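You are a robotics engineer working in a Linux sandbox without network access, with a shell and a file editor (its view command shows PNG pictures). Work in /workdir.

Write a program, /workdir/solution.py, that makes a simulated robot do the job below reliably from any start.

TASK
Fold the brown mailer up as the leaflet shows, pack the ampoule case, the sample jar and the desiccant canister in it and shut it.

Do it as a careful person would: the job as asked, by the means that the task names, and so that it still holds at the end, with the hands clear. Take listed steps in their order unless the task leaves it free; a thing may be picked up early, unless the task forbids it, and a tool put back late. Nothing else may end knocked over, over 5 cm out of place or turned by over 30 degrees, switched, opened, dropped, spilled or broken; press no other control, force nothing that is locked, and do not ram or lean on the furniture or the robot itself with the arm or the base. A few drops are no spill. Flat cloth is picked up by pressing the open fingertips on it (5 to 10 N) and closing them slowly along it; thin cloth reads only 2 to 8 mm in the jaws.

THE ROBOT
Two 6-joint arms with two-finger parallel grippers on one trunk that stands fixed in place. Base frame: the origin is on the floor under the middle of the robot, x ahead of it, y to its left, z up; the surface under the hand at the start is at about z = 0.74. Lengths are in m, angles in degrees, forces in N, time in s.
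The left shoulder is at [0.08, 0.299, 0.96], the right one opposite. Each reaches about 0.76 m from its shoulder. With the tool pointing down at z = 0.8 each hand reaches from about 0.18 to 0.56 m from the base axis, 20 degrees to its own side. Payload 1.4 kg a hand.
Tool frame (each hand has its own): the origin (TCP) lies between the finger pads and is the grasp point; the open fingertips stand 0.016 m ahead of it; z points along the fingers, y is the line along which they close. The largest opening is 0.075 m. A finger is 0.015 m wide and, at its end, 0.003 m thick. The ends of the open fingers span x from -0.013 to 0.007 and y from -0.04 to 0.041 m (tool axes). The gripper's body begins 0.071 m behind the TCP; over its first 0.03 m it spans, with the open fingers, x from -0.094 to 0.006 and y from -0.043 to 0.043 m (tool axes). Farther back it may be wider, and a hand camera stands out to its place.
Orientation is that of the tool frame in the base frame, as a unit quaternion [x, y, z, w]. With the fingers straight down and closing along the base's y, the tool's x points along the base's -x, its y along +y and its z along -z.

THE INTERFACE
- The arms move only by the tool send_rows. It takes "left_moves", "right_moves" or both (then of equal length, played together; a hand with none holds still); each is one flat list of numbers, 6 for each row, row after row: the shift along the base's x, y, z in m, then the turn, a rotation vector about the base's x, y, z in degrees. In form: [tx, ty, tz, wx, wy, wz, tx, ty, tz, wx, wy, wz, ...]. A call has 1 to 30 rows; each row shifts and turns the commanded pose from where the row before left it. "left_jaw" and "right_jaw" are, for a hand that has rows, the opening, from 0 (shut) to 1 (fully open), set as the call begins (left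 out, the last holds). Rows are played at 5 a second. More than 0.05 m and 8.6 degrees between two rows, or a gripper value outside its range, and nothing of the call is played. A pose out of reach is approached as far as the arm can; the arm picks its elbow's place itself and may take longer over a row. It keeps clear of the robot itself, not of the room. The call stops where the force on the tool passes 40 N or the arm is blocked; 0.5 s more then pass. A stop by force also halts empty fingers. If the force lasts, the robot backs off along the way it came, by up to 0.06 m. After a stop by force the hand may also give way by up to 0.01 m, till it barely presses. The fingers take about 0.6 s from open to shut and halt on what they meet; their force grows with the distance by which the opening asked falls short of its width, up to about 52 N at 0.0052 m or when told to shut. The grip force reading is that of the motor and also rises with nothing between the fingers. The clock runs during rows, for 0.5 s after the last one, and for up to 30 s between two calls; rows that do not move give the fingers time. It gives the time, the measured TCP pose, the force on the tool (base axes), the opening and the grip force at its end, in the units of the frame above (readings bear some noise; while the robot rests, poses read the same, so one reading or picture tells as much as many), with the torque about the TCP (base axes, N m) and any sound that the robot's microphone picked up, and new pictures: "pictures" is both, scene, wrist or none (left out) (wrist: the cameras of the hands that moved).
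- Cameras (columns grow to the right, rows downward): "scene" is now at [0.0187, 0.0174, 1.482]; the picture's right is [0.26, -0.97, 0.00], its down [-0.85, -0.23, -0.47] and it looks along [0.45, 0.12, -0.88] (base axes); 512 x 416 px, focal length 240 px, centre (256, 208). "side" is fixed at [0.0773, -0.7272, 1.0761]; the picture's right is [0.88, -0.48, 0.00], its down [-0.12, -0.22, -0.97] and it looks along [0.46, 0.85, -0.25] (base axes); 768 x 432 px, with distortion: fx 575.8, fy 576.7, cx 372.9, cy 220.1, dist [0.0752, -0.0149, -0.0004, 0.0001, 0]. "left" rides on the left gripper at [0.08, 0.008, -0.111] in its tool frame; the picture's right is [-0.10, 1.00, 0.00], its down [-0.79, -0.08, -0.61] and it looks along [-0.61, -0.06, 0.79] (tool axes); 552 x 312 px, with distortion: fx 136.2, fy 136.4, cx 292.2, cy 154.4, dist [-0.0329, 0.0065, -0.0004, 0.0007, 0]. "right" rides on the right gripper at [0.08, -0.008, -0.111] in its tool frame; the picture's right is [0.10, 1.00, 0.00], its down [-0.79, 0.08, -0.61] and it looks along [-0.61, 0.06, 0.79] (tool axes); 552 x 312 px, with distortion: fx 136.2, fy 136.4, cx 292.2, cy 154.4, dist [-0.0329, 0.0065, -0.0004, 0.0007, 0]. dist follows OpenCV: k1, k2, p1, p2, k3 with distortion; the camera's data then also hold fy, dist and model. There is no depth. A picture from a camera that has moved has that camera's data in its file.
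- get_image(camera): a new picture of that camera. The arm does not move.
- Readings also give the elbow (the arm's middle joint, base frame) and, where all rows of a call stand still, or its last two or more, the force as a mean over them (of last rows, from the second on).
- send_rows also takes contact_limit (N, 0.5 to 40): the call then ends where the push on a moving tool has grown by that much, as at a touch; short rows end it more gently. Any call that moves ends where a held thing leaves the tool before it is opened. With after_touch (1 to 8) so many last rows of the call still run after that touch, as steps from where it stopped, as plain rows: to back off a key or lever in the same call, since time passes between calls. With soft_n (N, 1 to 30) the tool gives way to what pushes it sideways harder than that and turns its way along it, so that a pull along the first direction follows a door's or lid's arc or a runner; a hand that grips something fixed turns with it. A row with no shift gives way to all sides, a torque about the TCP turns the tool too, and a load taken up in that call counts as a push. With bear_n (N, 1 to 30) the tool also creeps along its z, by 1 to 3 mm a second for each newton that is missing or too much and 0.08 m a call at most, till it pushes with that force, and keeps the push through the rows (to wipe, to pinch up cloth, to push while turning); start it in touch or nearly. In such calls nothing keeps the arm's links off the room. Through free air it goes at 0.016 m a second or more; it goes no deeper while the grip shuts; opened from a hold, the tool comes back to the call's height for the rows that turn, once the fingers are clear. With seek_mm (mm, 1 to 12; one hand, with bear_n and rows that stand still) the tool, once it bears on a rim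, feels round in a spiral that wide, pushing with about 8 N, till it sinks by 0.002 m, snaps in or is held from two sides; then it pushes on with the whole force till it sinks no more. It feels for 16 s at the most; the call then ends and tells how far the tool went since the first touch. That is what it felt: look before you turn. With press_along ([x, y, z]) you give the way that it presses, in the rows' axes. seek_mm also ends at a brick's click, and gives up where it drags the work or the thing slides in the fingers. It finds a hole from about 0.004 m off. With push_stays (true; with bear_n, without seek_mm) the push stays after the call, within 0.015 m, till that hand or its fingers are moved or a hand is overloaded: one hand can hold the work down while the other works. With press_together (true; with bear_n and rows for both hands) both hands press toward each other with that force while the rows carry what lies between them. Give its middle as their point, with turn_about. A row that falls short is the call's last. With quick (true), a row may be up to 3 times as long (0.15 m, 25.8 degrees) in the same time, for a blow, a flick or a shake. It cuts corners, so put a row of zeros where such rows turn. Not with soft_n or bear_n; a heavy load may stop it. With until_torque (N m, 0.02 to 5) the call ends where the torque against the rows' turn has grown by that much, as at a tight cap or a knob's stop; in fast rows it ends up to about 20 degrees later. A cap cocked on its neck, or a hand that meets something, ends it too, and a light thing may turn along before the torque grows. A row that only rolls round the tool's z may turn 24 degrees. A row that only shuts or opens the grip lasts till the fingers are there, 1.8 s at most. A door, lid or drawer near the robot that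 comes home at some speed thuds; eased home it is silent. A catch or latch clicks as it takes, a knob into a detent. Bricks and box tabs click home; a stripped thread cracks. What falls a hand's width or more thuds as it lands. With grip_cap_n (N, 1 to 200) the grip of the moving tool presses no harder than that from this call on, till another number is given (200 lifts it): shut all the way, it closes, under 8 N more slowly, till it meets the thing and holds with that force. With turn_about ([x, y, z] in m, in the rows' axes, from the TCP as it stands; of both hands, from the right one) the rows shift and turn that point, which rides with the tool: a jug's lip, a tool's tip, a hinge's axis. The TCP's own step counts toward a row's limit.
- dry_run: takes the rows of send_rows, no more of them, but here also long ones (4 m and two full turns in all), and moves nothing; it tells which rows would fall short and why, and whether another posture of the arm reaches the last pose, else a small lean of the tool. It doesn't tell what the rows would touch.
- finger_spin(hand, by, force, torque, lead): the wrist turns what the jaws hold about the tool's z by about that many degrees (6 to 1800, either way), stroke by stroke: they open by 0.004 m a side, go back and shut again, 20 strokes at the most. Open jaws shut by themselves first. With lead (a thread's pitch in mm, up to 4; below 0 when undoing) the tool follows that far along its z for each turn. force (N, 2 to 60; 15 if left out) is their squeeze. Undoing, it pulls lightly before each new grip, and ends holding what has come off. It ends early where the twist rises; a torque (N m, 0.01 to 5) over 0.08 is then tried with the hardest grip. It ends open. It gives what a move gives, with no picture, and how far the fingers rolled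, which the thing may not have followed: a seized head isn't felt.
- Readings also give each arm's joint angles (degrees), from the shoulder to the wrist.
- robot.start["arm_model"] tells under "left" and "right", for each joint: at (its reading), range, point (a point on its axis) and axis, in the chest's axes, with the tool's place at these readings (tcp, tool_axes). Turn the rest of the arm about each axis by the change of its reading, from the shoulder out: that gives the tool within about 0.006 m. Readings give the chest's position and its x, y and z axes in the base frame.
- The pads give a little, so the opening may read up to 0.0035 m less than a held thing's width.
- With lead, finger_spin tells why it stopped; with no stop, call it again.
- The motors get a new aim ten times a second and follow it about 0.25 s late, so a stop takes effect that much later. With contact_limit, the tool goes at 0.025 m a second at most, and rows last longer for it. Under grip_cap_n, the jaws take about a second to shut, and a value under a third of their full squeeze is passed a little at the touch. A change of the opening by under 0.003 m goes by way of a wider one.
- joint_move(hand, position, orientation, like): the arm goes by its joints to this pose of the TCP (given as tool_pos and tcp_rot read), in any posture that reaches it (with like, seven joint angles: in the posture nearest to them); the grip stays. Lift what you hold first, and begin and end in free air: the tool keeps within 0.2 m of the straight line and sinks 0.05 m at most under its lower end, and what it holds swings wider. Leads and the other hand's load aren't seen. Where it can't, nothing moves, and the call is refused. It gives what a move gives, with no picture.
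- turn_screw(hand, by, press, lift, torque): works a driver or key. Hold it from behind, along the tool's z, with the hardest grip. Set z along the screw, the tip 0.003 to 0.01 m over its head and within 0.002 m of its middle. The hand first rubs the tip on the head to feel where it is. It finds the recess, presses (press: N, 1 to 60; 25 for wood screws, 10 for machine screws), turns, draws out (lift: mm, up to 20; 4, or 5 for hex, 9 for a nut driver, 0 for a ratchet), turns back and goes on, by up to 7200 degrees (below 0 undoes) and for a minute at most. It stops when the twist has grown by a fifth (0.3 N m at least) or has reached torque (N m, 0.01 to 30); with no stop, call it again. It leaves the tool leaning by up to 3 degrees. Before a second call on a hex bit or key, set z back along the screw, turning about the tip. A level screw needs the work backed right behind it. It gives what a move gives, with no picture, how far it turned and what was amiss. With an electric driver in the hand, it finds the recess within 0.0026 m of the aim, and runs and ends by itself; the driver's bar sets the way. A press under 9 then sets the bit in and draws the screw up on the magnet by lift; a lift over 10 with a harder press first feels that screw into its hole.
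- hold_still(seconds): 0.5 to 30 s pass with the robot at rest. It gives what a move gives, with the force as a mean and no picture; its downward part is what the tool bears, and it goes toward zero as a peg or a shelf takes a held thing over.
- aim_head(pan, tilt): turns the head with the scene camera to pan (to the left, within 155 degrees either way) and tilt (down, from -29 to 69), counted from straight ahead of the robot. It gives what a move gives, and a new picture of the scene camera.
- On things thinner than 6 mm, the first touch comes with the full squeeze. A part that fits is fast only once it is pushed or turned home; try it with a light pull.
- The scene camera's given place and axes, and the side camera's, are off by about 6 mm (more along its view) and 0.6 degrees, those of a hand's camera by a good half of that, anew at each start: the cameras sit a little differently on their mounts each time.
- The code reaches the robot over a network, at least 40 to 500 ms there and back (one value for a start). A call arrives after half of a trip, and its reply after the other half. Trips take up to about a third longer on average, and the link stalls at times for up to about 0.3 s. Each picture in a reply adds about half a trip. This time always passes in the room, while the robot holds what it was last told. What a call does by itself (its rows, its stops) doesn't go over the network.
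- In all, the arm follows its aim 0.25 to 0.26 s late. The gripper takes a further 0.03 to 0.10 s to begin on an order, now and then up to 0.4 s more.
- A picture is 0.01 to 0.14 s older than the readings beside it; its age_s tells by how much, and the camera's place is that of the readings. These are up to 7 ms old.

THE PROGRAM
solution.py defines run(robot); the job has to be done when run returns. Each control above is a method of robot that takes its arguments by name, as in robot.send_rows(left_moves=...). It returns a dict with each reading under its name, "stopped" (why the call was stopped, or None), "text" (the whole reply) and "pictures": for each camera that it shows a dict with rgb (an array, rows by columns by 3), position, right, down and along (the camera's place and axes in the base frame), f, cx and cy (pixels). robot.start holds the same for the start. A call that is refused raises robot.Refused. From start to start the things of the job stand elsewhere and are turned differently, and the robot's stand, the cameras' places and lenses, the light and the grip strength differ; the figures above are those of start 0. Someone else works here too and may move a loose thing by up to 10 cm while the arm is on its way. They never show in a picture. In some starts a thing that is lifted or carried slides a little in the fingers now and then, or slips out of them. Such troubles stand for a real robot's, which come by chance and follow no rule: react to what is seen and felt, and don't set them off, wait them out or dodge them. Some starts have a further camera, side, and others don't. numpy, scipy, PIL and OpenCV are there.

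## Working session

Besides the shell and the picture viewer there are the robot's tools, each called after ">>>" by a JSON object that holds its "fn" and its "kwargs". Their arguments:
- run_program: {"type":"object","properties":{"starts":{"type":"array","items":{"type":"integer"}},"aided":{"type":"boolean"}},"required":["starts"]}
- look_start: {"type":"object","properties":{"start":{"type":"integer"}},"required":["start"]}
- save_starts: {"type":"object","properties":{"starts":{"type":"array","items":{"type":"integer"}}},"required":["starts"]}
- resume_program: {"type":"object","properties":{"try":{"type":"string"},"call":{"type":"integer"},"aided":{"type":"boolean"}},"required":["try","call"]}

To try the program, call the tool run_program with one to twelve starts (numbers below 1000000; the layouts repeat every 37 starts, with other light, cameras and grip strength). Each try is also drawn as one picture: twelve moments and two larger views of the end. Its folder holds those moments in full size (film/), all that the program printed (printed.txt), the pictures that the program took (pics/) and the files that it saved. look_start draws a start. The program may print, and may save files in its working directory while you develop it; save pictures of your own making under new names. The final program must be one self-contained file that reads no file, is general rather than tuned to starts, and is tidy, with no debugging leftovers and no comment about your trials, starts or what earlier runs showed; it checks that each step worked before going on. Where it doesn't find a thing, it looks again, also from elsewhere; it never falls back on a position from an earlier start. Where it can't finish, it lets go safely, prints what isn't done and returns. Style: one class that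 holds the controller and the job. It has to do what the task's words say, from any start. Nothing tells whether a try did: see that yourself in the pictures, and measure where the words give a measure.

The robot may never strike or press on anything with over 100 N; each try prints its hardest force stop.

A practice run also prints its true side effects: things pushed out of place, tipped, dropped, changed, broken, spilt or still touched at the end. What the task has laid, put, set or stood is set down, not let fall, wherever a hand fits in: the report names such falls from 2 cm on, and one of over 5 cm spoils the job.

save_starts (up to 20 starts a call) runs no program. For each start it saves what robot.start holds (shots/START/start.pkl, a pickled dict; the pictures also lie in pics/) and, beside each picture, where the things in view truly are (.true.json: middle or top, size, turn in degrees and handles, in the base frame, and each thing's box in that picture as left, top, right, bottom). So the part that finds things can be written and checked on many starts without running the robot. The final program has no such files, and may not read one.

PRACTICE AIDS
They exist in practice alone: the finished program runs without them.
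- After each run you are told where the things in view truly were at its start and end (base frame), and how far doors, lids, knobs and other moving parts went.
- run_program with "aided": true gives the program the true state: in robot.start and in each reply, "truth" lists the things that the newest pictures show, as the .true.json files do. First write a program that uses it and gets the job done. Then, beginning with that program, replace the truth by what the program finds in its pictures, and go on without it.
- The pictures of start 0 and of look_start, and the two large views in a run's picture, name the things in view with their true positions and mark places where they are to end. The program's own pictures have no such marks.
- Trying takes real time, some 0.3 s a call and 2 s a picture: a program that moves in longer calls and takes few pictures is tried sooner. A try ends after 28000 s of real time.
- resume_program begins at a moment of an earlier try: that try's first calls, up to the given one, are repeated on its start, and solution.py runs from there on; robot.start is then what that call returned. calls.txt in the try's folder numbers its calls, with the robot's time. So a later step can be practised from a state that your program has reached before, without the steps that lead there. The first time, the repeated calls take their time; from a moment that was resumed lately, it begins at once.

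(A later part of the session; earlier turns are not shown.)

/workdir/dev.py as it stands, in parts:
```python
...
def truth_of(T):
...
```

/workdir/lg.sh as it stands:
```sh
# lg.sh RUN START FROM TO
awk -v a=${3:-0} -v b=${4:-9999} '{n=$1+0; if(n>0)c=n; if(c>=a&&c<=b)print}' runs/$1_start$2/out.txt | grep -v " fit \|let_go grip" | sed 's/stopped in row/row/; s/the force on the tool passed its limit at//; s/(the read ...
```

```bash
cd /workdir; W=170 sh lg.sh 066 32 40 125 | grep -v "stand_by\|/fly\|park" | head -50; echo; W=170 sh lg.sh 066 3 60 111 | grep -v "stand_by\|/fly\|park"
```

```text
40 crease_front R 29,283,59 e-1,2,2 F-1,-1,-1 back=0 front=13 lid=16 tuck=1 M=413,101,-178/13
41 crease_front/release L 31,-72,38 e1,0,4 F0,1,-4 back=-1 front=16 Lout=0 lid=14 Rout=0 M=413,99,-178/0
42 SEE 404,100,-177 err -9,1,1 front=16(16) Lfe=1(0) Rfe=-1(0) lid=14(14) back=-1(-1) s:281/284/287 l:166/173/280 r:140/143/272 3.2s 
-- the front wall call 42 t=154 cpu=34
44 fold_front/press R 35,14,5 e5,-2,0 F0,1,-19 back=0 M=413,100,-178/0
45 fold_front L 33,-100,9 e3,-1,-3 F0,0,0 front=18
46 overfold/bend L 33,-89,33 e3,6,4 F0,0,3 front=43
47 overfold/bend L 32,-81,40 e2,-8,-7 F-1,6,2 front=56
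48 overfold/bend L 32,-62,46 e2,-1,-4 F-1,5,3 front=80
49 overfold/bend L 31,-41,44 e1,-1,-5 F0,5,0 front=107
50 overfold/bend L 32,-24,36 e2,-2,-3 F0,3,-2 front=130
51 overfold L 32,-19,32 e2,-3,-4 F0,7,-7 front=138 Lfe=-7 Rfe=-7 M=413,99,-178/0
52 overfold L 31,-15,27 e1,-2,-4 F1,12,-19 front=147 Lfe=-27 Rfe=-27
55 overfold L 30,-73,46 e0,-1,2 F-1,1,0 front=96 Lfe=-43 Rfe=-43 M=412,99,-177/0
56 fold_front L 32,-86,79 e2,-1,-1 F0,1,0 
58 SEE 404,99,-177 err -8,0,0 front=95(96) Lfe=-41(-43) Rfe=-42(-43) lid=14(14) back=-0(0) s:292/297/301 l:213/213/319 r:137/141/290 3.5s 
-- the back wall call 58 t=204 cpu=39
60 under_lid/press L 29,-21,5 e-1,1,2 F0,0,-15 
61 under_lid R 34,249,5 e4,-1,-3 F0,1,0 
62 fold_back R 30,59,167 e0,1,-2 F0,0,1 lid=42
63 fold_back R 34,229,59 e4,1,-1 F0,-1,0 lid=25 tuck=0
64 fold_back R 29,107,14 e-1,9,-4 F-1,-5,-1 front=95 lid=15 M=411,108,-176/0
65 overfold/bend R 27,81,53 e-3,-10,15 F0,-1,0 lid=25
66 overfold/bend R 30,49,58 e0,-6,5 F0,0,0 
67 overfold/bend R 34,25,43 e4,-2,-3 F0,1,0 
68 overfold/bend R 33,20,37 e3,-1,-4 F0,0,0 
69 overfold R 46,16,11 e16,2,-27 F0,0,-1 
70 overfold R 53,11,6 e23,0,-27 F0,-7,-16 
73 overfold R 32,73,41 e2,1,-3 F0,0,0 
74 fold_back R 31,288,58 e1,-2,-2 F0,1,1 lid=24 tuck=-1
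76 SEE 402,107,-176 err -9,-1,0 back=-1(-0) Lbe=-1 Rbe=1 lid=27(24) tuck=-4(-1) front=94(95) s:282/288/292 l:217/218/322 r:117/120/277 3.8s 
-- the back wall call 76 t=262 cpu=44
78 under_lid/press L 32,-21,5 e2,1,2 F0,0,-15 M=411,107,-176/0
79 under_lid R 34,249,5 e4,-1,-3 F0,1,0 
80 fold_back R 31,57,170 e1,-1,2 F0,-1,0 lid=37 tuck=1
81 fold_back R 32,229,58 e2,1,-2 F0,-1,0 lid=24 tuck=0
82 fold_back R 32,110,12 e2,12,-6 F-1,-5,-1 lid=14 M=410,115,-174/0
83 overfold/bend R 29,82,52 e-1,-9,14 F0,-1,0 lid=25
84 overfold/bend R 30,51,59 e0,-6,5 F1,0,-1 
85 overfold/bend R 34,27,46 e4,-2,-2 F0,0,0 
86 overfold/bend R 34,19,37 e4,-1,-4 F0,0,0 
87 overfold R 48,15,10 e18,1,-28 F0,0,-1 
88 overfold R 54,9,6 e24,-1,-27 F0,-7,-16 
91 overfold R 33,74,41 e3,2,-3 F0,0,0 
92 fold_back R 34,291,58 e4,1,-2 F-1,-1,0 tuck=-1
94 SEE 401,115,-174 err -9,0,0 back=4(0) Lbe=-3 Rbe=-4 lid=17(25) tuck=6(-1) front=94(95) s:281/289/292 l:204/213/323 r:112/117/281 3.7s 
-- the back wall call 94 t=320 cpu=49
96 under_lid/press L 30,-21,5 e0,1,2 F0,0,-15 
97 under_lid R 33,250,5 e3,0,-3 F0,0,0 
98 fold_back R 29,55,168 e-1,-3,0 F0,1,1 lid=40 tuck=1

60 SEE 369,80,-182 err -12,1,0 s:256/257/289 l:193/195/280 r:177/182/281 1.7s 
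== stage 3 call 60 t=170
-- the front wall call 60 t=170 cpu=37
62 under_lid/press L 30,-70,4 e0,2,-1 F0,-1,-20 
63 lift_end R 31,269,0 e1,-1,0 F0,-9,-2 
64 lift_end R 28,194,110 e-2,-21,-9 F1,-1,2 
65 lift_end R 32,286,32 e2,3,2 F0,-1,0 
66 lift_end R 31,269,1 e1,-1,1 F0,-9,-3 
67 lift_end R 27,194,109 e-3,-21,-9 F1,-1,1 
68 lift_end R 30,283,30 e0,0,0 F0,0,1 
69 lift_end R 32,269,2 e2,-1,2 F0,-9,-3 lid=1
70 lift_end R 31,225,113 e1,11,-5 F1,-9,-4 back=5 lid=38 tuck=6
71 lift_end R 31,286,24 e1,3,-1 F0,-1,1 back=0 lid=14 tuck=1
72 under_lid R 34,250,7 e4,0,-1 F0,0,0 
73 crease_front R 30,20,261 e0,1,2 F0,-1,0 back=14 front=50 Lout=3 lid=35 tuck=2 M=382,98,178/50
74 crease_front R 33,282,56 e3,0,-1 F0,0,0 back=0 front=14 lid=15 tuck=1 M=381,80,177/13
75 crease_front/release L 30,-71,38 e0,1,3 F0,1,-4 back=-1 front=16 Lout=0 lid=12 M=380,79,178/0
76 SEE 367,80,-182 err -13,1,0 front=17(16) Lfe=0(0) Rfe=0(0) lid=12(12) back=0(-1) s:256/257/287 l:176/188/280 r:176/178/274 3.3s 
-- the front wall call 76 t=214 cpu=42
78 fold_front/press R 35,15,7 e5,-1,2 F0,1,-20 back=0
79 fold_front L 33,-99,8 e3,0,-4 F0,-1,1 front=18
80 overfold/bend L 32,-89,31 e2,6,2 F0,0,3 front=42
81 overfold/bend L 31,-81,38 e1,-8,-9 F-1,6,2 front=54
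82 overfold/bend L 31,-65,46 e1,-2,-4 F0,6,3 front=77
83 overfold/bend L 32,-43,42 e2,-1,-7 F0,4,1 front=105
84 overfold/bend L 32,-26,34 e2,-4,-5 F0,4,-2 front=130
85 overfold L 32,-21,30 e2,-5,-6 F0,8,-7 front=139 Lfe=-7 Rfe=-7
86 overfold L 32,-17,26 e2,-4,-6 F0,14,-19 front=147 Lfe=-26 Rfe=-26
89 overfold L 31,-72,43 e1,0,-1 F0,0,1 front=96 Lfe=-43 Rfe=-43
90 fold_front L 31,-84,78 e1,1,-2 F0,-1,1 
92 SEE 367,79,-182 err -13,0,0 front=95(96) Lfe=-41(-43) Rfe=-42(-43) lid=12(12) back=0(0) s:267/268/300 l:198/201/320 r:177/185/288 3.7s 
-- the back wall call 92 t=259 cpu=46
94 under_lid/press L 28,-21,4 e-2,1,1 F0,0,-16 
95 under_lid R 35,250,8 e5,0,0 F-1,0,1 
96 fold_back R 33,60,164 e3,2,-5 F0,0,2 back=17 lid=91 tuck=3
97 fold_back R 32,227,61 e2,-1,1 F0,2,1 back=4 lid=43 tuck=1
98 fold_back R 32,110,8 e2,12,-10 F1,-4,1 back=8 lid=54 M=379,80,178/0
99 overfold/bend R 32,105,26 e2,14,-12 F0,-9,4 back=27 lid=46
100 overfold/bend R 32,79,52 e2,-8,10 F-1,-4,4 back=62
101 overfold/bend R 32,53,59 e2,-2,6 F-1,-6,-2 back=89 lid=10 tuck=-1
102 overfold/bend R 32,25,53 e2,-5,6 F0,-4,-4 back=118 lid=-30
103 overfold/bend R 32,16,48 e2,-5,7 F-1,-4,-6 back=128 lid=-43
104 overfold R 31,9,43 e1,-5,5 F0,-5,-9 back=136 lid=-53 Rbe=-3 tuck=-2
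105 overfold R 34,2,38 e4,-8,5 F0,-11,-24 back=146 Lbe=-23 lid=-66 Rbe=-23 tuck=-1
108 overfold R 32,72,41 e2,0,-3 F0,1,1 back=90 Lbe=-41 lid=-44 Rbe=-41
109 fold_back R 34,289,58 e4,-1,-2 F0,1,1 
111 SEE 366,81,-182 err -13,1,0 back=90(90) Lbe=-21 Rbe=-43 lid=-44(-44) tuck=1(-1) front=94(96) s:243/244/274 l:219/222/327 r:86/86/270 4.1s 
== stage 4 call 111 t=313
-- turning the mailer call 111 t=313 cpu=52
```

```bash
cd /workdir; W=170 sh lg.sh 067 32 0 999 | grep -v "stand_by\|/fly\|park" | head -40; for s in 23 0 12; do echo; grep -A14 "the back wall call" runs/066_start$s/out.txt | grep "fold_back\|bend" | cut -c1-120| head -7; done
```

```text
RESYNC right -1,0,-2
== stage 3 call 58 t=200
-- the back wall call 58 t=200 cpu=0
60 under_lid/press L 28,-20,5 e-2,2,2 F0,0,-15 front=94
61 under_lid R 33,248,6 e3,-2,-2 F1,2,1 
62 fold_back R 26,94,137 e-4,2,-3 F2,0,1 back=15 lid=83 tuck=3
63 fold_back R 30,235,59 e0,1,2 F1,0,-1 back=0 lid=39 tuck=1
64 STOP fold_back row 6 (left hand):  40 N 
65 fold_back L 31,-29,5 e1,-7,2 F0,1,-17 lid=46 tuck=0 M=411,111,-179/0
66 fold_back R 21,105,28 e-9,1,1 F1,-5,1 back=9 lid=64
66 fold_back R 21,105,28 e-9,1,1 F1,-5,1 
67 overfold/bend R 21,100,34 e-9,9,-5 F1,-6,3 back=15 lid=68
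68 overfold/bend R 21,80,54 e-9,0,7 F1,-7,2 back=39 lid=73
69 overfold/bend R 22,72,57 e-8,17,3 F-2,-19,-4 back=45 lid=72 tuck=-4 M=412,113,-180/0
70 overfold/bend R 21,25,73 e-9,-21,20 F2,-7,-2 back=103 lid=-9
71 overfold/bend R 25,15,49 e-5,-5,8 F1,-4,-6 back=116 lid=-28 tuck=-2 M=411,113,-180/0
72 overfold R 25,10,43 e-5,-5,5 F1,-4,-9 back=124 lid=-40
73 overfold R 30,2,32 e0,-8,-2 F1,-11,-23 back=139 Lbe=-7 lid=-61 Rbe=-7 tuck=-1
75 overfold R 30,0,29 e0,-10,-4 F2,-9,-23 back=145 Lbe=-23 lid=-70 Rbe=-23
77 overfold R 31,0,27 e1,-10,-6 F2,-9,-24 back=147 Lbe=-29 lid=-73 Rbe=-29
80 overfold R 34,76,37 e4,4,-7 F0,-1,0 back=84 Lbe=-23 lid=-41 Rbe=-23
81 fold_back R 34,293,53 e4,3,-7 F-1,-1,0 
82 fold_back/release L 27,-27,77 e-3,-5,-6 F1,0,3 
85 settle r -1,0,-2 l 0,-1,0 
88 SEE 402,112,-179 err -9,-1,1 back=85(84) Lbe=-60 Rbe=-25 lid=-43(-41) tuck=1(-1) front=92(94) s:262/262/269 l:207/209/334 r:56/57/257 2.9s 
!! The mailer is folded, packed and shut.
END call 89 t=291 cpu=4 

84 fold_back R 30,61,166 e0,3,-3 F0,-2,1 back=20 lid=87 tuck=3
85 fold_back R 30,228,58 e0,0,-2 F1,1,1 back=5 lid=41 tuck=1
86 fold_back R 32,110,9 e2,12,-9 F0,-6,0 back=9 lid=52 Rout=0 M=443,-19,168/0
87 overfold/bend R 31,101,32 e1,10,-6 F-1,-8,3 back=34 lid=44
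88 overfold/bend R 31,77,53 e1,-5,7 F-1,-6,2 back=66
89 overfold/bend R 31,50,58 e1,-2,5 F-1,-6,-2 back=93 lid=6 tuck=-1
90 overfold/bend R 31,24,51 e1,-4,4 F0,-4,-4 back=120 lid=-32

74 fold_back R 30,56,167 e0,-2,-2 F0,1,1 back=32 lid=76 tuck=3
75 fold_back R 32,225,60 e2,-3,0 F1,3,1 back=11 lid=35 tuck=1
76 fold_back R 27,110,16 e-3,12,-2 F0,-6,-2 back=17 lid=42 M=387,120,-178/0
77 overfold/bend R 28,97,38 e-2,6,0 F0,-5,2 back=43 lid=36
78 overfold/bend R 27,71,55 e-3,-5,6 F0,-4,2 back=74 lid=32
79 overfold/bend R 27,48,57 e-3,1,4 F0,-5,-2 back=97 lid=0 tuck=-1
80 overfold/bend R 27,26,50 e-3,0,5 F0,-5,-4 back=121 lid=-33

67 fold_back R 29,58,164 e-1,0,-4 F1,1,2 back=20 lid=89 tuck=3
68 fold_back R 32,229,57 e2,1,-3 F0,-1,0 back=6 lid=42 tuck=1
69 fold_back R 31,109,8 e1,11,-10 F0,-7,-1 back=10 lid=52 Rout=0 M=438,-46,160/0
70 overfold/bend R 31,100,30 e1,9,-8 F-1,-8,4 back=34 lid=42 Rout=1 M=438,-45,160/0
71 overfold/bend R 29,76,52 e-1,-6,6 F-1,-5,3 back=67
72 overfold/bend R 28,48,59 e-2,-4,5 F0,-5,-2 back=95 lid=5 tuck=-1
73 overfold/bend R 28,23,50 e-2,-4,4 F0,-5,-5 back=122 lid=-32 Rout=0
```

```bash
cd /workdir; for s in 3 23 0 12; do echo "## $s"; grep -h "locking the\|squeeze_side\|lock_side/press\|click\|lock_side/rel" runs/066_start$s/out.txt | sed 's/M=.*//; s/[LR][fb]e=[0-9]* //g' | cut -c1-130; done | head -120; echo; cat runs/068_start12/out.txt | sed 's/M=.*//' | cut -c1-150 | grep -v "fly\|stand_by" | tail -22
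```

```text
## 3
-- locking the right side call 216 t=558 cpu=68
228 squeeze_side R 78,-2,11 e-3,-2,1 F1,0,-1 g36 Rinn=53
229 squeeze_side grip 8.9 Rinn=110 Rrim=70
230    heard: click, click
230 squeeze_side R 90,-4,3 e0,-4,-1 F6,0,-18 g9 Rinn=96 Rrim=84 
231 squeeze_side R 89,-4,4 e-1,-4,1 F0,1,0 g9 
232 squeeze_side grip 30.1 Rinn=95
236 lock_side/press R 87,-4,60 e-3,-4,-3 F1,0,-21 
237 lock_side/release R 93,-8,86 e3,-8,-7 F1,0,3 
-- locking the left side call 238 t=608 cpu=72
250 squeeze_side L -80,-4,4 e2,-4,-6 F-1,0,0 g36 Linn=56
251 squeeze_side grip 14.8 Linn=104 Lrim=70
252 squeeze_side L -89,-5,2 e1,-5,-2 F-6,1,-19 g11 Linn=108
253 squeeze_side L -88,-4,5 e2,-4,2 F0,2,-3 g11 
254 squeeze_side grip 30.1 
258 lock_side/press L -89,-2,59 e1,-2,-4 F-1,-1,-21 Linn=107
259 lock_side/release L -91,-2,88 e-1,-2,-5 F0,0,1 Linn=108
-- locking the left side call 260 t=659 cpu=77
269 squeeze_side L -81,-4,4 e1,-4,-6 F-1,0,0 g36 Linn=87 Lrim=68
270 squeeze_side grip 8.9 Linn=108 Lout=90 Lrim=72
271 squeeze_side L -90,-5,3 e0,-5,-1 F-5,1,-19 g9 Linn=105 Lrim=75
272 squeeze_side L -90,-3,5 e0,-3,2 F0,2,-3 g9 
273 squeeze_side grip 30.1 Linn=103 Lrim=76
277    heard: click, click
277 lock_side/press L -87,0,61 e3,0,-2 F-1,-1,-21 Linn=98 Lrim=81
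278 lock_side/release L -91,-1,87 e-1,-1,-6 F0,0,2 
## 23
-- locking the right side call 210 t=546 cpu=62
222 squeeze_side R 84,-1,10 e2,-1,0 F0,0,-2 g36 Rinn=58 Rout=89
223 squeeze_side grip 9.0 Rinn=110 Rout=90 Rrim=70
224 squeeze_side R 92,-1,9 e2,-1,5 F5,1,-20 g8 Rrim=71
225 squeeze_side R 90,-2,9 e1,-2,0 F0,0,-1 g8 Rinn=109
226 squeeze_side grip 29.5 Rrim=69
230 lock_side/press R 88,-2,63 e-2,-2,0 F0,0,-22 Rinn=108
231 lock_side/release R 91,-1,89 e1,-1,-4 F0,0,1 Rinn=109
-- locking the right side call 232 t=597 cpu=67
241 squeeze_side R 84,-5,4 e2,-5,-6 F0,0,0 g34 Rinn=88 Rout=88 Rrim=70
242 squeeze_side grip 8.6 Rinn=107 Rout=90 Rrim=73
243 squeeze_side R 91,-6,4 e2,-6,0 F5,0,-19 g9 
244 squeeze_side R 90,-6,4 e0,-6,0 F0,1,-1 g9 
245 squeeze_side grip 29.6 Rinn=104 Rrim=75
249    heard: click, click
249 lock_side/press R 88,-2,62 e-2,-2,-1 F0,0,-22 Rinn=99 Rrim=81
-- locking the left side call 251 t=645 cpu=71
263 squeeze_side L -82,0,7 e0,0,-3 F-1,-1,1 g36 Linn=56 Lrim=98
264 squeeze_side grip 8.6 Linn=110 Lrim=71
265 squeeze_side L -93,-1,5 e-3,-1,1 F-5,0,-18 g9 Linn=109
266 squeeze_side L -90,-1,6 e0,-1,1 F0,0,0 g9 
267 squeeze_side grip 29.4 Lrim=70
271 lock_side/press L -89,0,63 e1,0,0 F0,0,-22 Linn=108
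-- locking the left side call 273 t=698 cpu=75
282 squeeze_side L -82,-3,6 e0,-3,-4 F0,0,-1 g36 Linn=85 Lout=88
283 squeeze_side grip 8.4 Linn=111 Lout=90 Lrim=69 
284 squeeze_side L -93,-4,4 e-4,-4,0 F-5,1,-20 g8 
285 squeeze_side L -91,-5,4 e-1,-5,0 F1,1,-1 g8 
286 squeeze_side grip 29.6 Linn=95 Lout=89 Lrim=70
290 lock_side/press L -96,-4,60 e-6,-4,-2 F0,-1,-21 Linn=65 Lout=51 Lrim=56 
291 lock_side/release L -92,-4,90 e-2,-4,-3 F0,0,1 
-- locking the left side call 292 t=745 cpu=79
301 squeeze_side L -83,-4,7 e-1,-4,-3 F0,0,-1 g36 Linn=87 Lout=88 Lrim=67
302 squeeze_side grip 8.8 Linn=111 Lout=90 Lrim=69
303 squeeze_side L -94,-5,4 e-4,-5,0 F-5,0,-19 g9 Linn=110 Lrim=70
304 squeeze_side L -91,-6,4 e-1,-6,1 F0,1,-1 g9 
305 squeeze_side grip 29.8 Linn=109 Lrim=69
309 lock_side/press L -88,-2,63 e2,-2,0 F-1,0,-22 Lrim=70
-- locking the left side call 311 t=794 cpu=83
320 squeeze_side L -82,-4,8 e0,-4,-2 F0,0,-2 g37 Linn=86 Lout=88 Lrim=67
321 squeeze_side grip 8.6 Linn=111 Lout=90 Lrim=69
322 squeeze_side L -93,-7,3 e-3,-7,-1 F-5,0,-18 g9 Linn=106 Lrim=74 
323 squeeze_side L -90,-7,4 e-1,-7,1 F0,1,0 g9 
324 squeeze_side grip 30.4 Linn=104 Lrim=75
328    heard: click, click
328 lock_side/press L -93,-2,61 e-3,-2,-2 F0,-1,-21 Linn=99 Lrim=80 
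329 lock_side/release L -91,-2,89 e-1,-2,-4 F0,0,1 
## 0
-- locking the right side call 208 t=527 cpu=71
220 squeeze_side R 79,1,15 e-3,1,5 F1,0,-2 g35 Rinn=51
221 squeeze_side grip 8.8 Rinn=110 Rrim=70
222    heard: click, click
222 squeeze_side R 93,1,11 e3,1,7 F4,0,-20 g9 Rinn=99 Rrim=81
223 squeeze_side R 90,0,7 e1,0,-4 F0,-1,2 g9 Rrim=82
224 squeeze_side grip 29.9 Rinn=98 Rrim=81
228 lock_side/press R 91,-1,65 e1,-1,2 F0,0,-23 
-- locking the left side call 230 t=572 cpu=76
242 squeeze_side L -81,-3,7 e0,-3,-3 F0,0,-1 g36 Linn=56
243 squeeze_side grip 8.9 Linn=104 Lrim=76 
244 squeeze_side L -93,-3,4 e-3,-3,0 F-5,0,-19 g9 Linn=102 Lrim=79
245 squeeze_side L -90,-3,5 e0,-3,1 F0,1,-1 g9 Linn=101
246 squeeze_side grip 29.4 Linn=100 Lrim=80
250    heard: click, click
250 lock_side/press L -90,1,59 e0,1,-4 F0,-1,-21 Linn=98 Lrim=81
## 12
-- locking the right side call 201 t=484 cpu=58
213 squeeze_side R 82,1,9 e0,1,-1 F0,0,-2 g39 Rinn=53
214 squeeze_side grip 9.2 Rinn=111 Rrim=69 
215 squeeze_side R 93,0,6 e3,0,2 F4,1,-20 g9 
216 squeeze_side R 91,0,7 e1,0,1 F-1,1,-2 g9 
217 squeeze_side grip 29.4 Rinn=92 Rout=88 Rrim=70
221 lock_side/press R 87,-2,60 e-3,-2,-3 F1,0,-22 Rinn=64 Rout=51 Rrim=56 
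222 lock_side/release R 88,0,90 e-2,0,-3 F0,0,0 Rinn=63
-- locking the right side call 223 t=531 cpu=64
232 squeeze_side R 83,-5,4 e1,-5,-6 F0,0,-1 g36 Rout=88 Rrim=67
233 squeeze_side grip 8.7 Rinn=112 Rout=90 Rrim=68
234 squeeze_side R 92,-5,4 e3,-5,0 F5,1,-20 g9 Rinn=111 Rrim=69
235 squeeze_side R 92,-5,5 e2,-5,1 F-1,2,-2 g9 
236 squeeze_side grip 29.7 Rinn=93 Rout=88
240 lock_side/press R 87,-1,60 e-3,-1,-3 F1,0,-22 Rinn=65 Rout=51 Rrim=55
241 lock_side/release R 91,1,91 e1,1,-2 F-1,0,-1 Rfe=87
-- locking the right side call 242 t=574 cpu=69
253 squeeze_side R 90,-7,4 e9,-7,-6 F-1,0,0 g36 Rinn=92 Rout=89 Rrim=71
254 squeeze_side grip 8.5 Rinn=110 Rout=90 Rrim=70 
255 squeeze_side R 93,-7,3 e3,-7,-1 F5,1,-19 g8 Rinn=111
256 squeeze_side R 92,-7,5 e3,-7,1 F-1,2,-2 g9 
257 squeeze_side grip 29.4 Rinn=109 Rrim=69
261 lock_side/press R 87,0,62 e-3,0,-1 F1,-1,-21 Rinn=108 Rrim=70
262 lock_side/release R 90,-2,90 e0,-2,-3 F0,0,1 Rinn=109
-- locking the right side call 268 t=622 cpu=74
277 squeeze_side R 84,-5,3 e2,-5,-7 F0,0,-1 g35 Rinn=88 Rout=88 Rrim=69
278 squeeze_side grip 8.6 Rinn=111 Rout=90 

204 hold_floor L -40,1,4 e2,1,-2 F-1,-1,-14 
206 roll_side R 98,2,98 e-2,2,1 F-1,0,0 Rbe=89 Rfe=89 Rinn=5 Rout=84 Rrim=6
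207 roll_side R 98,3,96 e-6,3,6 F0,0,0 g19 Rbe=90 Rfe=90 Rout=90
208 roll_side R 107,1,86 e-5,1,1 F0,0,0 g38 
209 roll_side R 112,1,83 e-5,1,2 F0,0,0 g56 
210 roll_side R 67,-1,46 e-1,-1,-2 F-2,1,-3 g56 Rinn=10 Rrim=87
211 roll_side R 72,-1,26 e1,-1,-1 F-1,1,-3 g50 Rinn=29 Rrim=99
212 roll_side R 75,-1,21 e-1,-1,2 F0,1,-4 g38 Rinn=43
213 squeeze_side R 79,1,19 e-3,1,5 F0,1,-2 g36 Rinn=49
214 squeeze_side grip 20.8 Rinn=82 Rrim=83
   ff 18.6 gap 20.8
215 squeeze_side grip 20.6 Rinn=83 Rrim=82
   ff 11.1 gap 20.6
216 squeeze_side R 85,2,4 e-5,2,0 F4,0,-16 g20 back=86 Rbe=89 Rfe=89 Rinn=93 Rout=89 Rrim=77
   ff 8.2 gap 19.5
217 squeeze_side R 85,1,4 e-5,1,1 F1,1,-1 g20 
218 squeeze_side grip 30.3 Rinn=86 Rrim=80
219 roll_side/release R 86,-3,69 e-4,-3,-4 F1,0,1 g30 Rfe=87 Rinn=52 Rout=60 Rrim=58 Rwin=-2
220 leave_floor L -46,-5,89 e-4,-1,-6 F0,0,1 lid=-48 Rout=59
222 lock_side/press R 88,-1,60 e-2,-1,-3 F0,0,-22 Rbe=85 Rfe=86 Rinn=57 Rout=48 Rrim=63 
223 lock_side/release R 90,1,94 e0,1,1 F-1,1,-1 back=87 Rbe=84 Rinn=52 Rout=47 Rrim=57
END call 223 t=526 cpu=1 
```

```bash
cd /workdir; cat > t27.py <<'EOF'
from dev import *
import sys
for run in sys.argv[1:]:
    log={n:r for n,_,_,r in pickle.load(open(f'runs/{run}/log.pkl','rb'))}; T={}; S={}
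    for n in sorted(log):
        if log[n].get('truth'): T.update(truth_of(log[n]['truth'])[1])
        S[n]=dict(T)
    L=[l.split() for l in open(f'runs/{run}/out.txt')]
    row=''
    for w in L:
        if len(w)>2 and w[1]=='squeeze_side' and w[2] in 'LR' and not row: h={'L':'left','R':'right'}[w[2]]; n0=int(w[0]); row='%s %d %s z%s'%(run[4:],n0,w[2],w[3].split(',')[2])
        if row and len(w)>1 and w[1]=='lock_side/press':
            f=lambda n:'%.1f/%.1f/%.1f'%tuple(S[n][h+' '+p] for p in('outer','rim','inner'))
            g=lambda n:'w%.0f,%.0f e%.0f,%.0f'%(S[n]['front'],S[n]['back'],S[n][h+' front ear'],S[n][h+' back ear'])
            print(row,f(n0+1),g(n0+1),'|',f(n0+2),'|',f(n0+4),'|',f(int(w[0])),g(int(w[0]))); row=''
EOF
python t27.py 066_start3 066_start23 066_start0 066_start12; ls runs/064_start*/log.pkl; python - <<'EOF'
import pickle
log=pickle.load(open('/workdir/runs/066_start3/log.pkl','rb'))
for n,_,_,r in log:
    if n==230:
        for t in r['truth']:
            if 'now' not in t or 'right' in t['name']: print(t)
EOF
```

```text
start3 228 R z11 90.3/69.6/110.5 w88,89 e90,90 | 89.6/84.4/96.0 | 89.5/84.3/94.9 | 89.5/84.3/94.9 w88,89 e90,90
start3 250 L z4 90.4/69.9/103.6 w88,89 e90,90 | 89.8/69.6/108.2 | 89.8/69.6/108.3 | 89.7/70.4/107.4 w88,89 e90,90
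start3 269 L z4 90.0/71.8/108.4 w88,89 e90,90 | 89.8/74.9/105.4 | 89.7/75.9/103.2 | 89.6/80.7/98.5 w88,89 e90,90
start23 222 R z10 90.2/69.8/110.3 w90,90 e90,90 | 90.0/70.6/109.6 | 89.9/69.4/109.2 | 89.8/70.1/108.4 w90,90 e90,90
start23 241 R z4 90.3/73.2/107.0 w90,90 e90,90 | 90.0/73.3/106.9 | 89.7/75.2/103.9 | 89.6/80.6/98.6 w90,90 e90,90
start23 263 L z7 90.2/70.6/109.5 w90,90 e90,90 | 90.0/71.1/109.1 | 89.8/69.5/108.9 | 89.8/70.2/108.1 w90,90 e90,90
start23 282 L z6 90.3/68.8/111.3 w90,90 e90,90 | 90.0/68.7/111.4 | 88.7/69.6/95.0 | 50.8/55.5/65.0 w90,90 e89,89
start23 301 L z7 90.3/69.3/110.8 w90,90 e90,90 | 90.0/69.7/110.4 | 89.9/69.3/109.3 | 89.8/70.1/108.6 w90,90 e90,90
start23 320 L z8 90.3/69.2/110.9 w90,90 e90,90 | 89.8/73.9/106.3 | 89.7/74.9/104.1 | 89.6/80.5/98.7 w90,90 e90,90
start0 220 R z15 90.3/69.7/110.4 w90,90 e90,90 | 90.0/81.3/99.2 | 89.6/81.4/97.8 | 90.3/81.5/97.8 w90,90 e90,90
start0 242 L z7 90.2/76.4/103.9 w90,89 e90,90 | 89.9/78.6/101.8 | 89.6/79.5/99.6 | 89.6/81.1/98.1 w90,89 e90,90
start12 213 R z9 90.3/68.8/111.2 w90,90 e90,90 | 90.2/69.0/111.0 | 88.5/70.2/91.8 | 51.0/56.3/64.1 w90,90 e87,89
start12 232 R z4 90.3/68.2/111.9 w90,90 e90,90 | 90.0/68.7/111.4 | 88.5/69.1/93.1 | 51.3/55.0/65.3 w90,89 e88,89
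start12 253 R z4 90.3/69.6/110.5 w90,89 e90,90 | 90.0/69.5/110.6 | 89.9/69.4/109.2 | 89.8/70.1/108.4 w90,89 e90,90
start12 277 R z3 90.3/69.3/110.8 w90,89 e90,90 | 90.0/70.1/110.0 | 89.9/69.4/109.3 | 89.8/70.1/108.6 w90,89 e90,90
runs/064_start0/log.pkl
runs/064_start12/log.pkl
runs/064_start16/log.pkl
runs/064_start23/log.pkl
runs/064_start3/log.pkl
runs/064_start32/log.pkl
{'name': 'brown mailer', 'centre': [0.448, 0.054, 0.741], 'size': [0.186, 0.108, 0.003], 'yaw': -90.0, 'tilt': 0, 'foot_top_z': [0.74, 0.743]}
{'name': 'ampoule case', 'centre': [0.334, -0.371, 0.749], 'size': [0.07, 0.03, 0.018], 'yaw': -15.0, 'tilt': 0, 'foot_top_z': [0.74, 0.758]}
{'name': 'brown mailer inside', 'top': [0.452, 0.054, 0.743], 'size': [0.142, 0.081], 'yaw': -90.0}
{'name': 'sample jar', 'centre': [0.476, 0.342, 0.752], 'size': [0.037, 0.037, 0.025], 'yaw': -127.0, 'tilt': 0, 'foot_top_z': [0.74, 0.765]}
{'name': 'desiccant canister', 'centre': [0.348, 0.339, 0.748], 'size': [0.03, 0.03, 0.017], 'yaw': 136.0, 'tilt': 0, 'foot_top_z': [0.74, 0.757]}
{'name': 'brown mailer right outer wall', 'centre': [0.448, -0.039, 0.771], 'moves': 'turns', 'axis': [-1.0, 0.0, 0.0], 'pivot': [0.448, -0.039, 0.741], 'now': 89.6, 'shut_open': [90.0, 0.0]}
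{'name': 'brown mailer right inner wall', 'centre': [0.448, -0.033, 0.772], 'handles': [[0.448, -0.033, 0.751]], 'moves': 'turns', 'axis': [-1.0, 0.0, 0.0], 'pivot': [0.448, -0.032, 0.8], 'now': 96.0, 'shut_open': [90.0, 0.0]}
{'name': 'brown mailer right front ear', 'centre': [0.417, -0.036, 0.77], 'handles': [[0.436, -0.036, 0.766]], 'moves': 'turns', 'axis': [-0.03, 0.0, 1.0], 'pivot': [0.394, -0.036, 0.771], 'now': 89.5, 'shut_open': [90.0, 0.0]}
{'name': 'brown mailer right back ear', 'centre': [0.479, -0.036, 0.769], 'handles': [[0.461, -0.036, 0.766]], 'moves': 'turns', 'axis': [-0.01, 0.0, -1.0], 'pivot': [0.503, -0.035, 0.771], 'now': 89.5, 'shut_open': [90.0, 0.0]}
{'name': 'brown mailer right wall top', 'centre': [0.448, -0.036, 0.8], 'moves': 'turns', 'axis': [-1.0, 0.0, 0.0], 'pivot': [0.448, -0.039, 0.799], 'now': 84.4, 'shut_open': [90.0, 0.0]}
```

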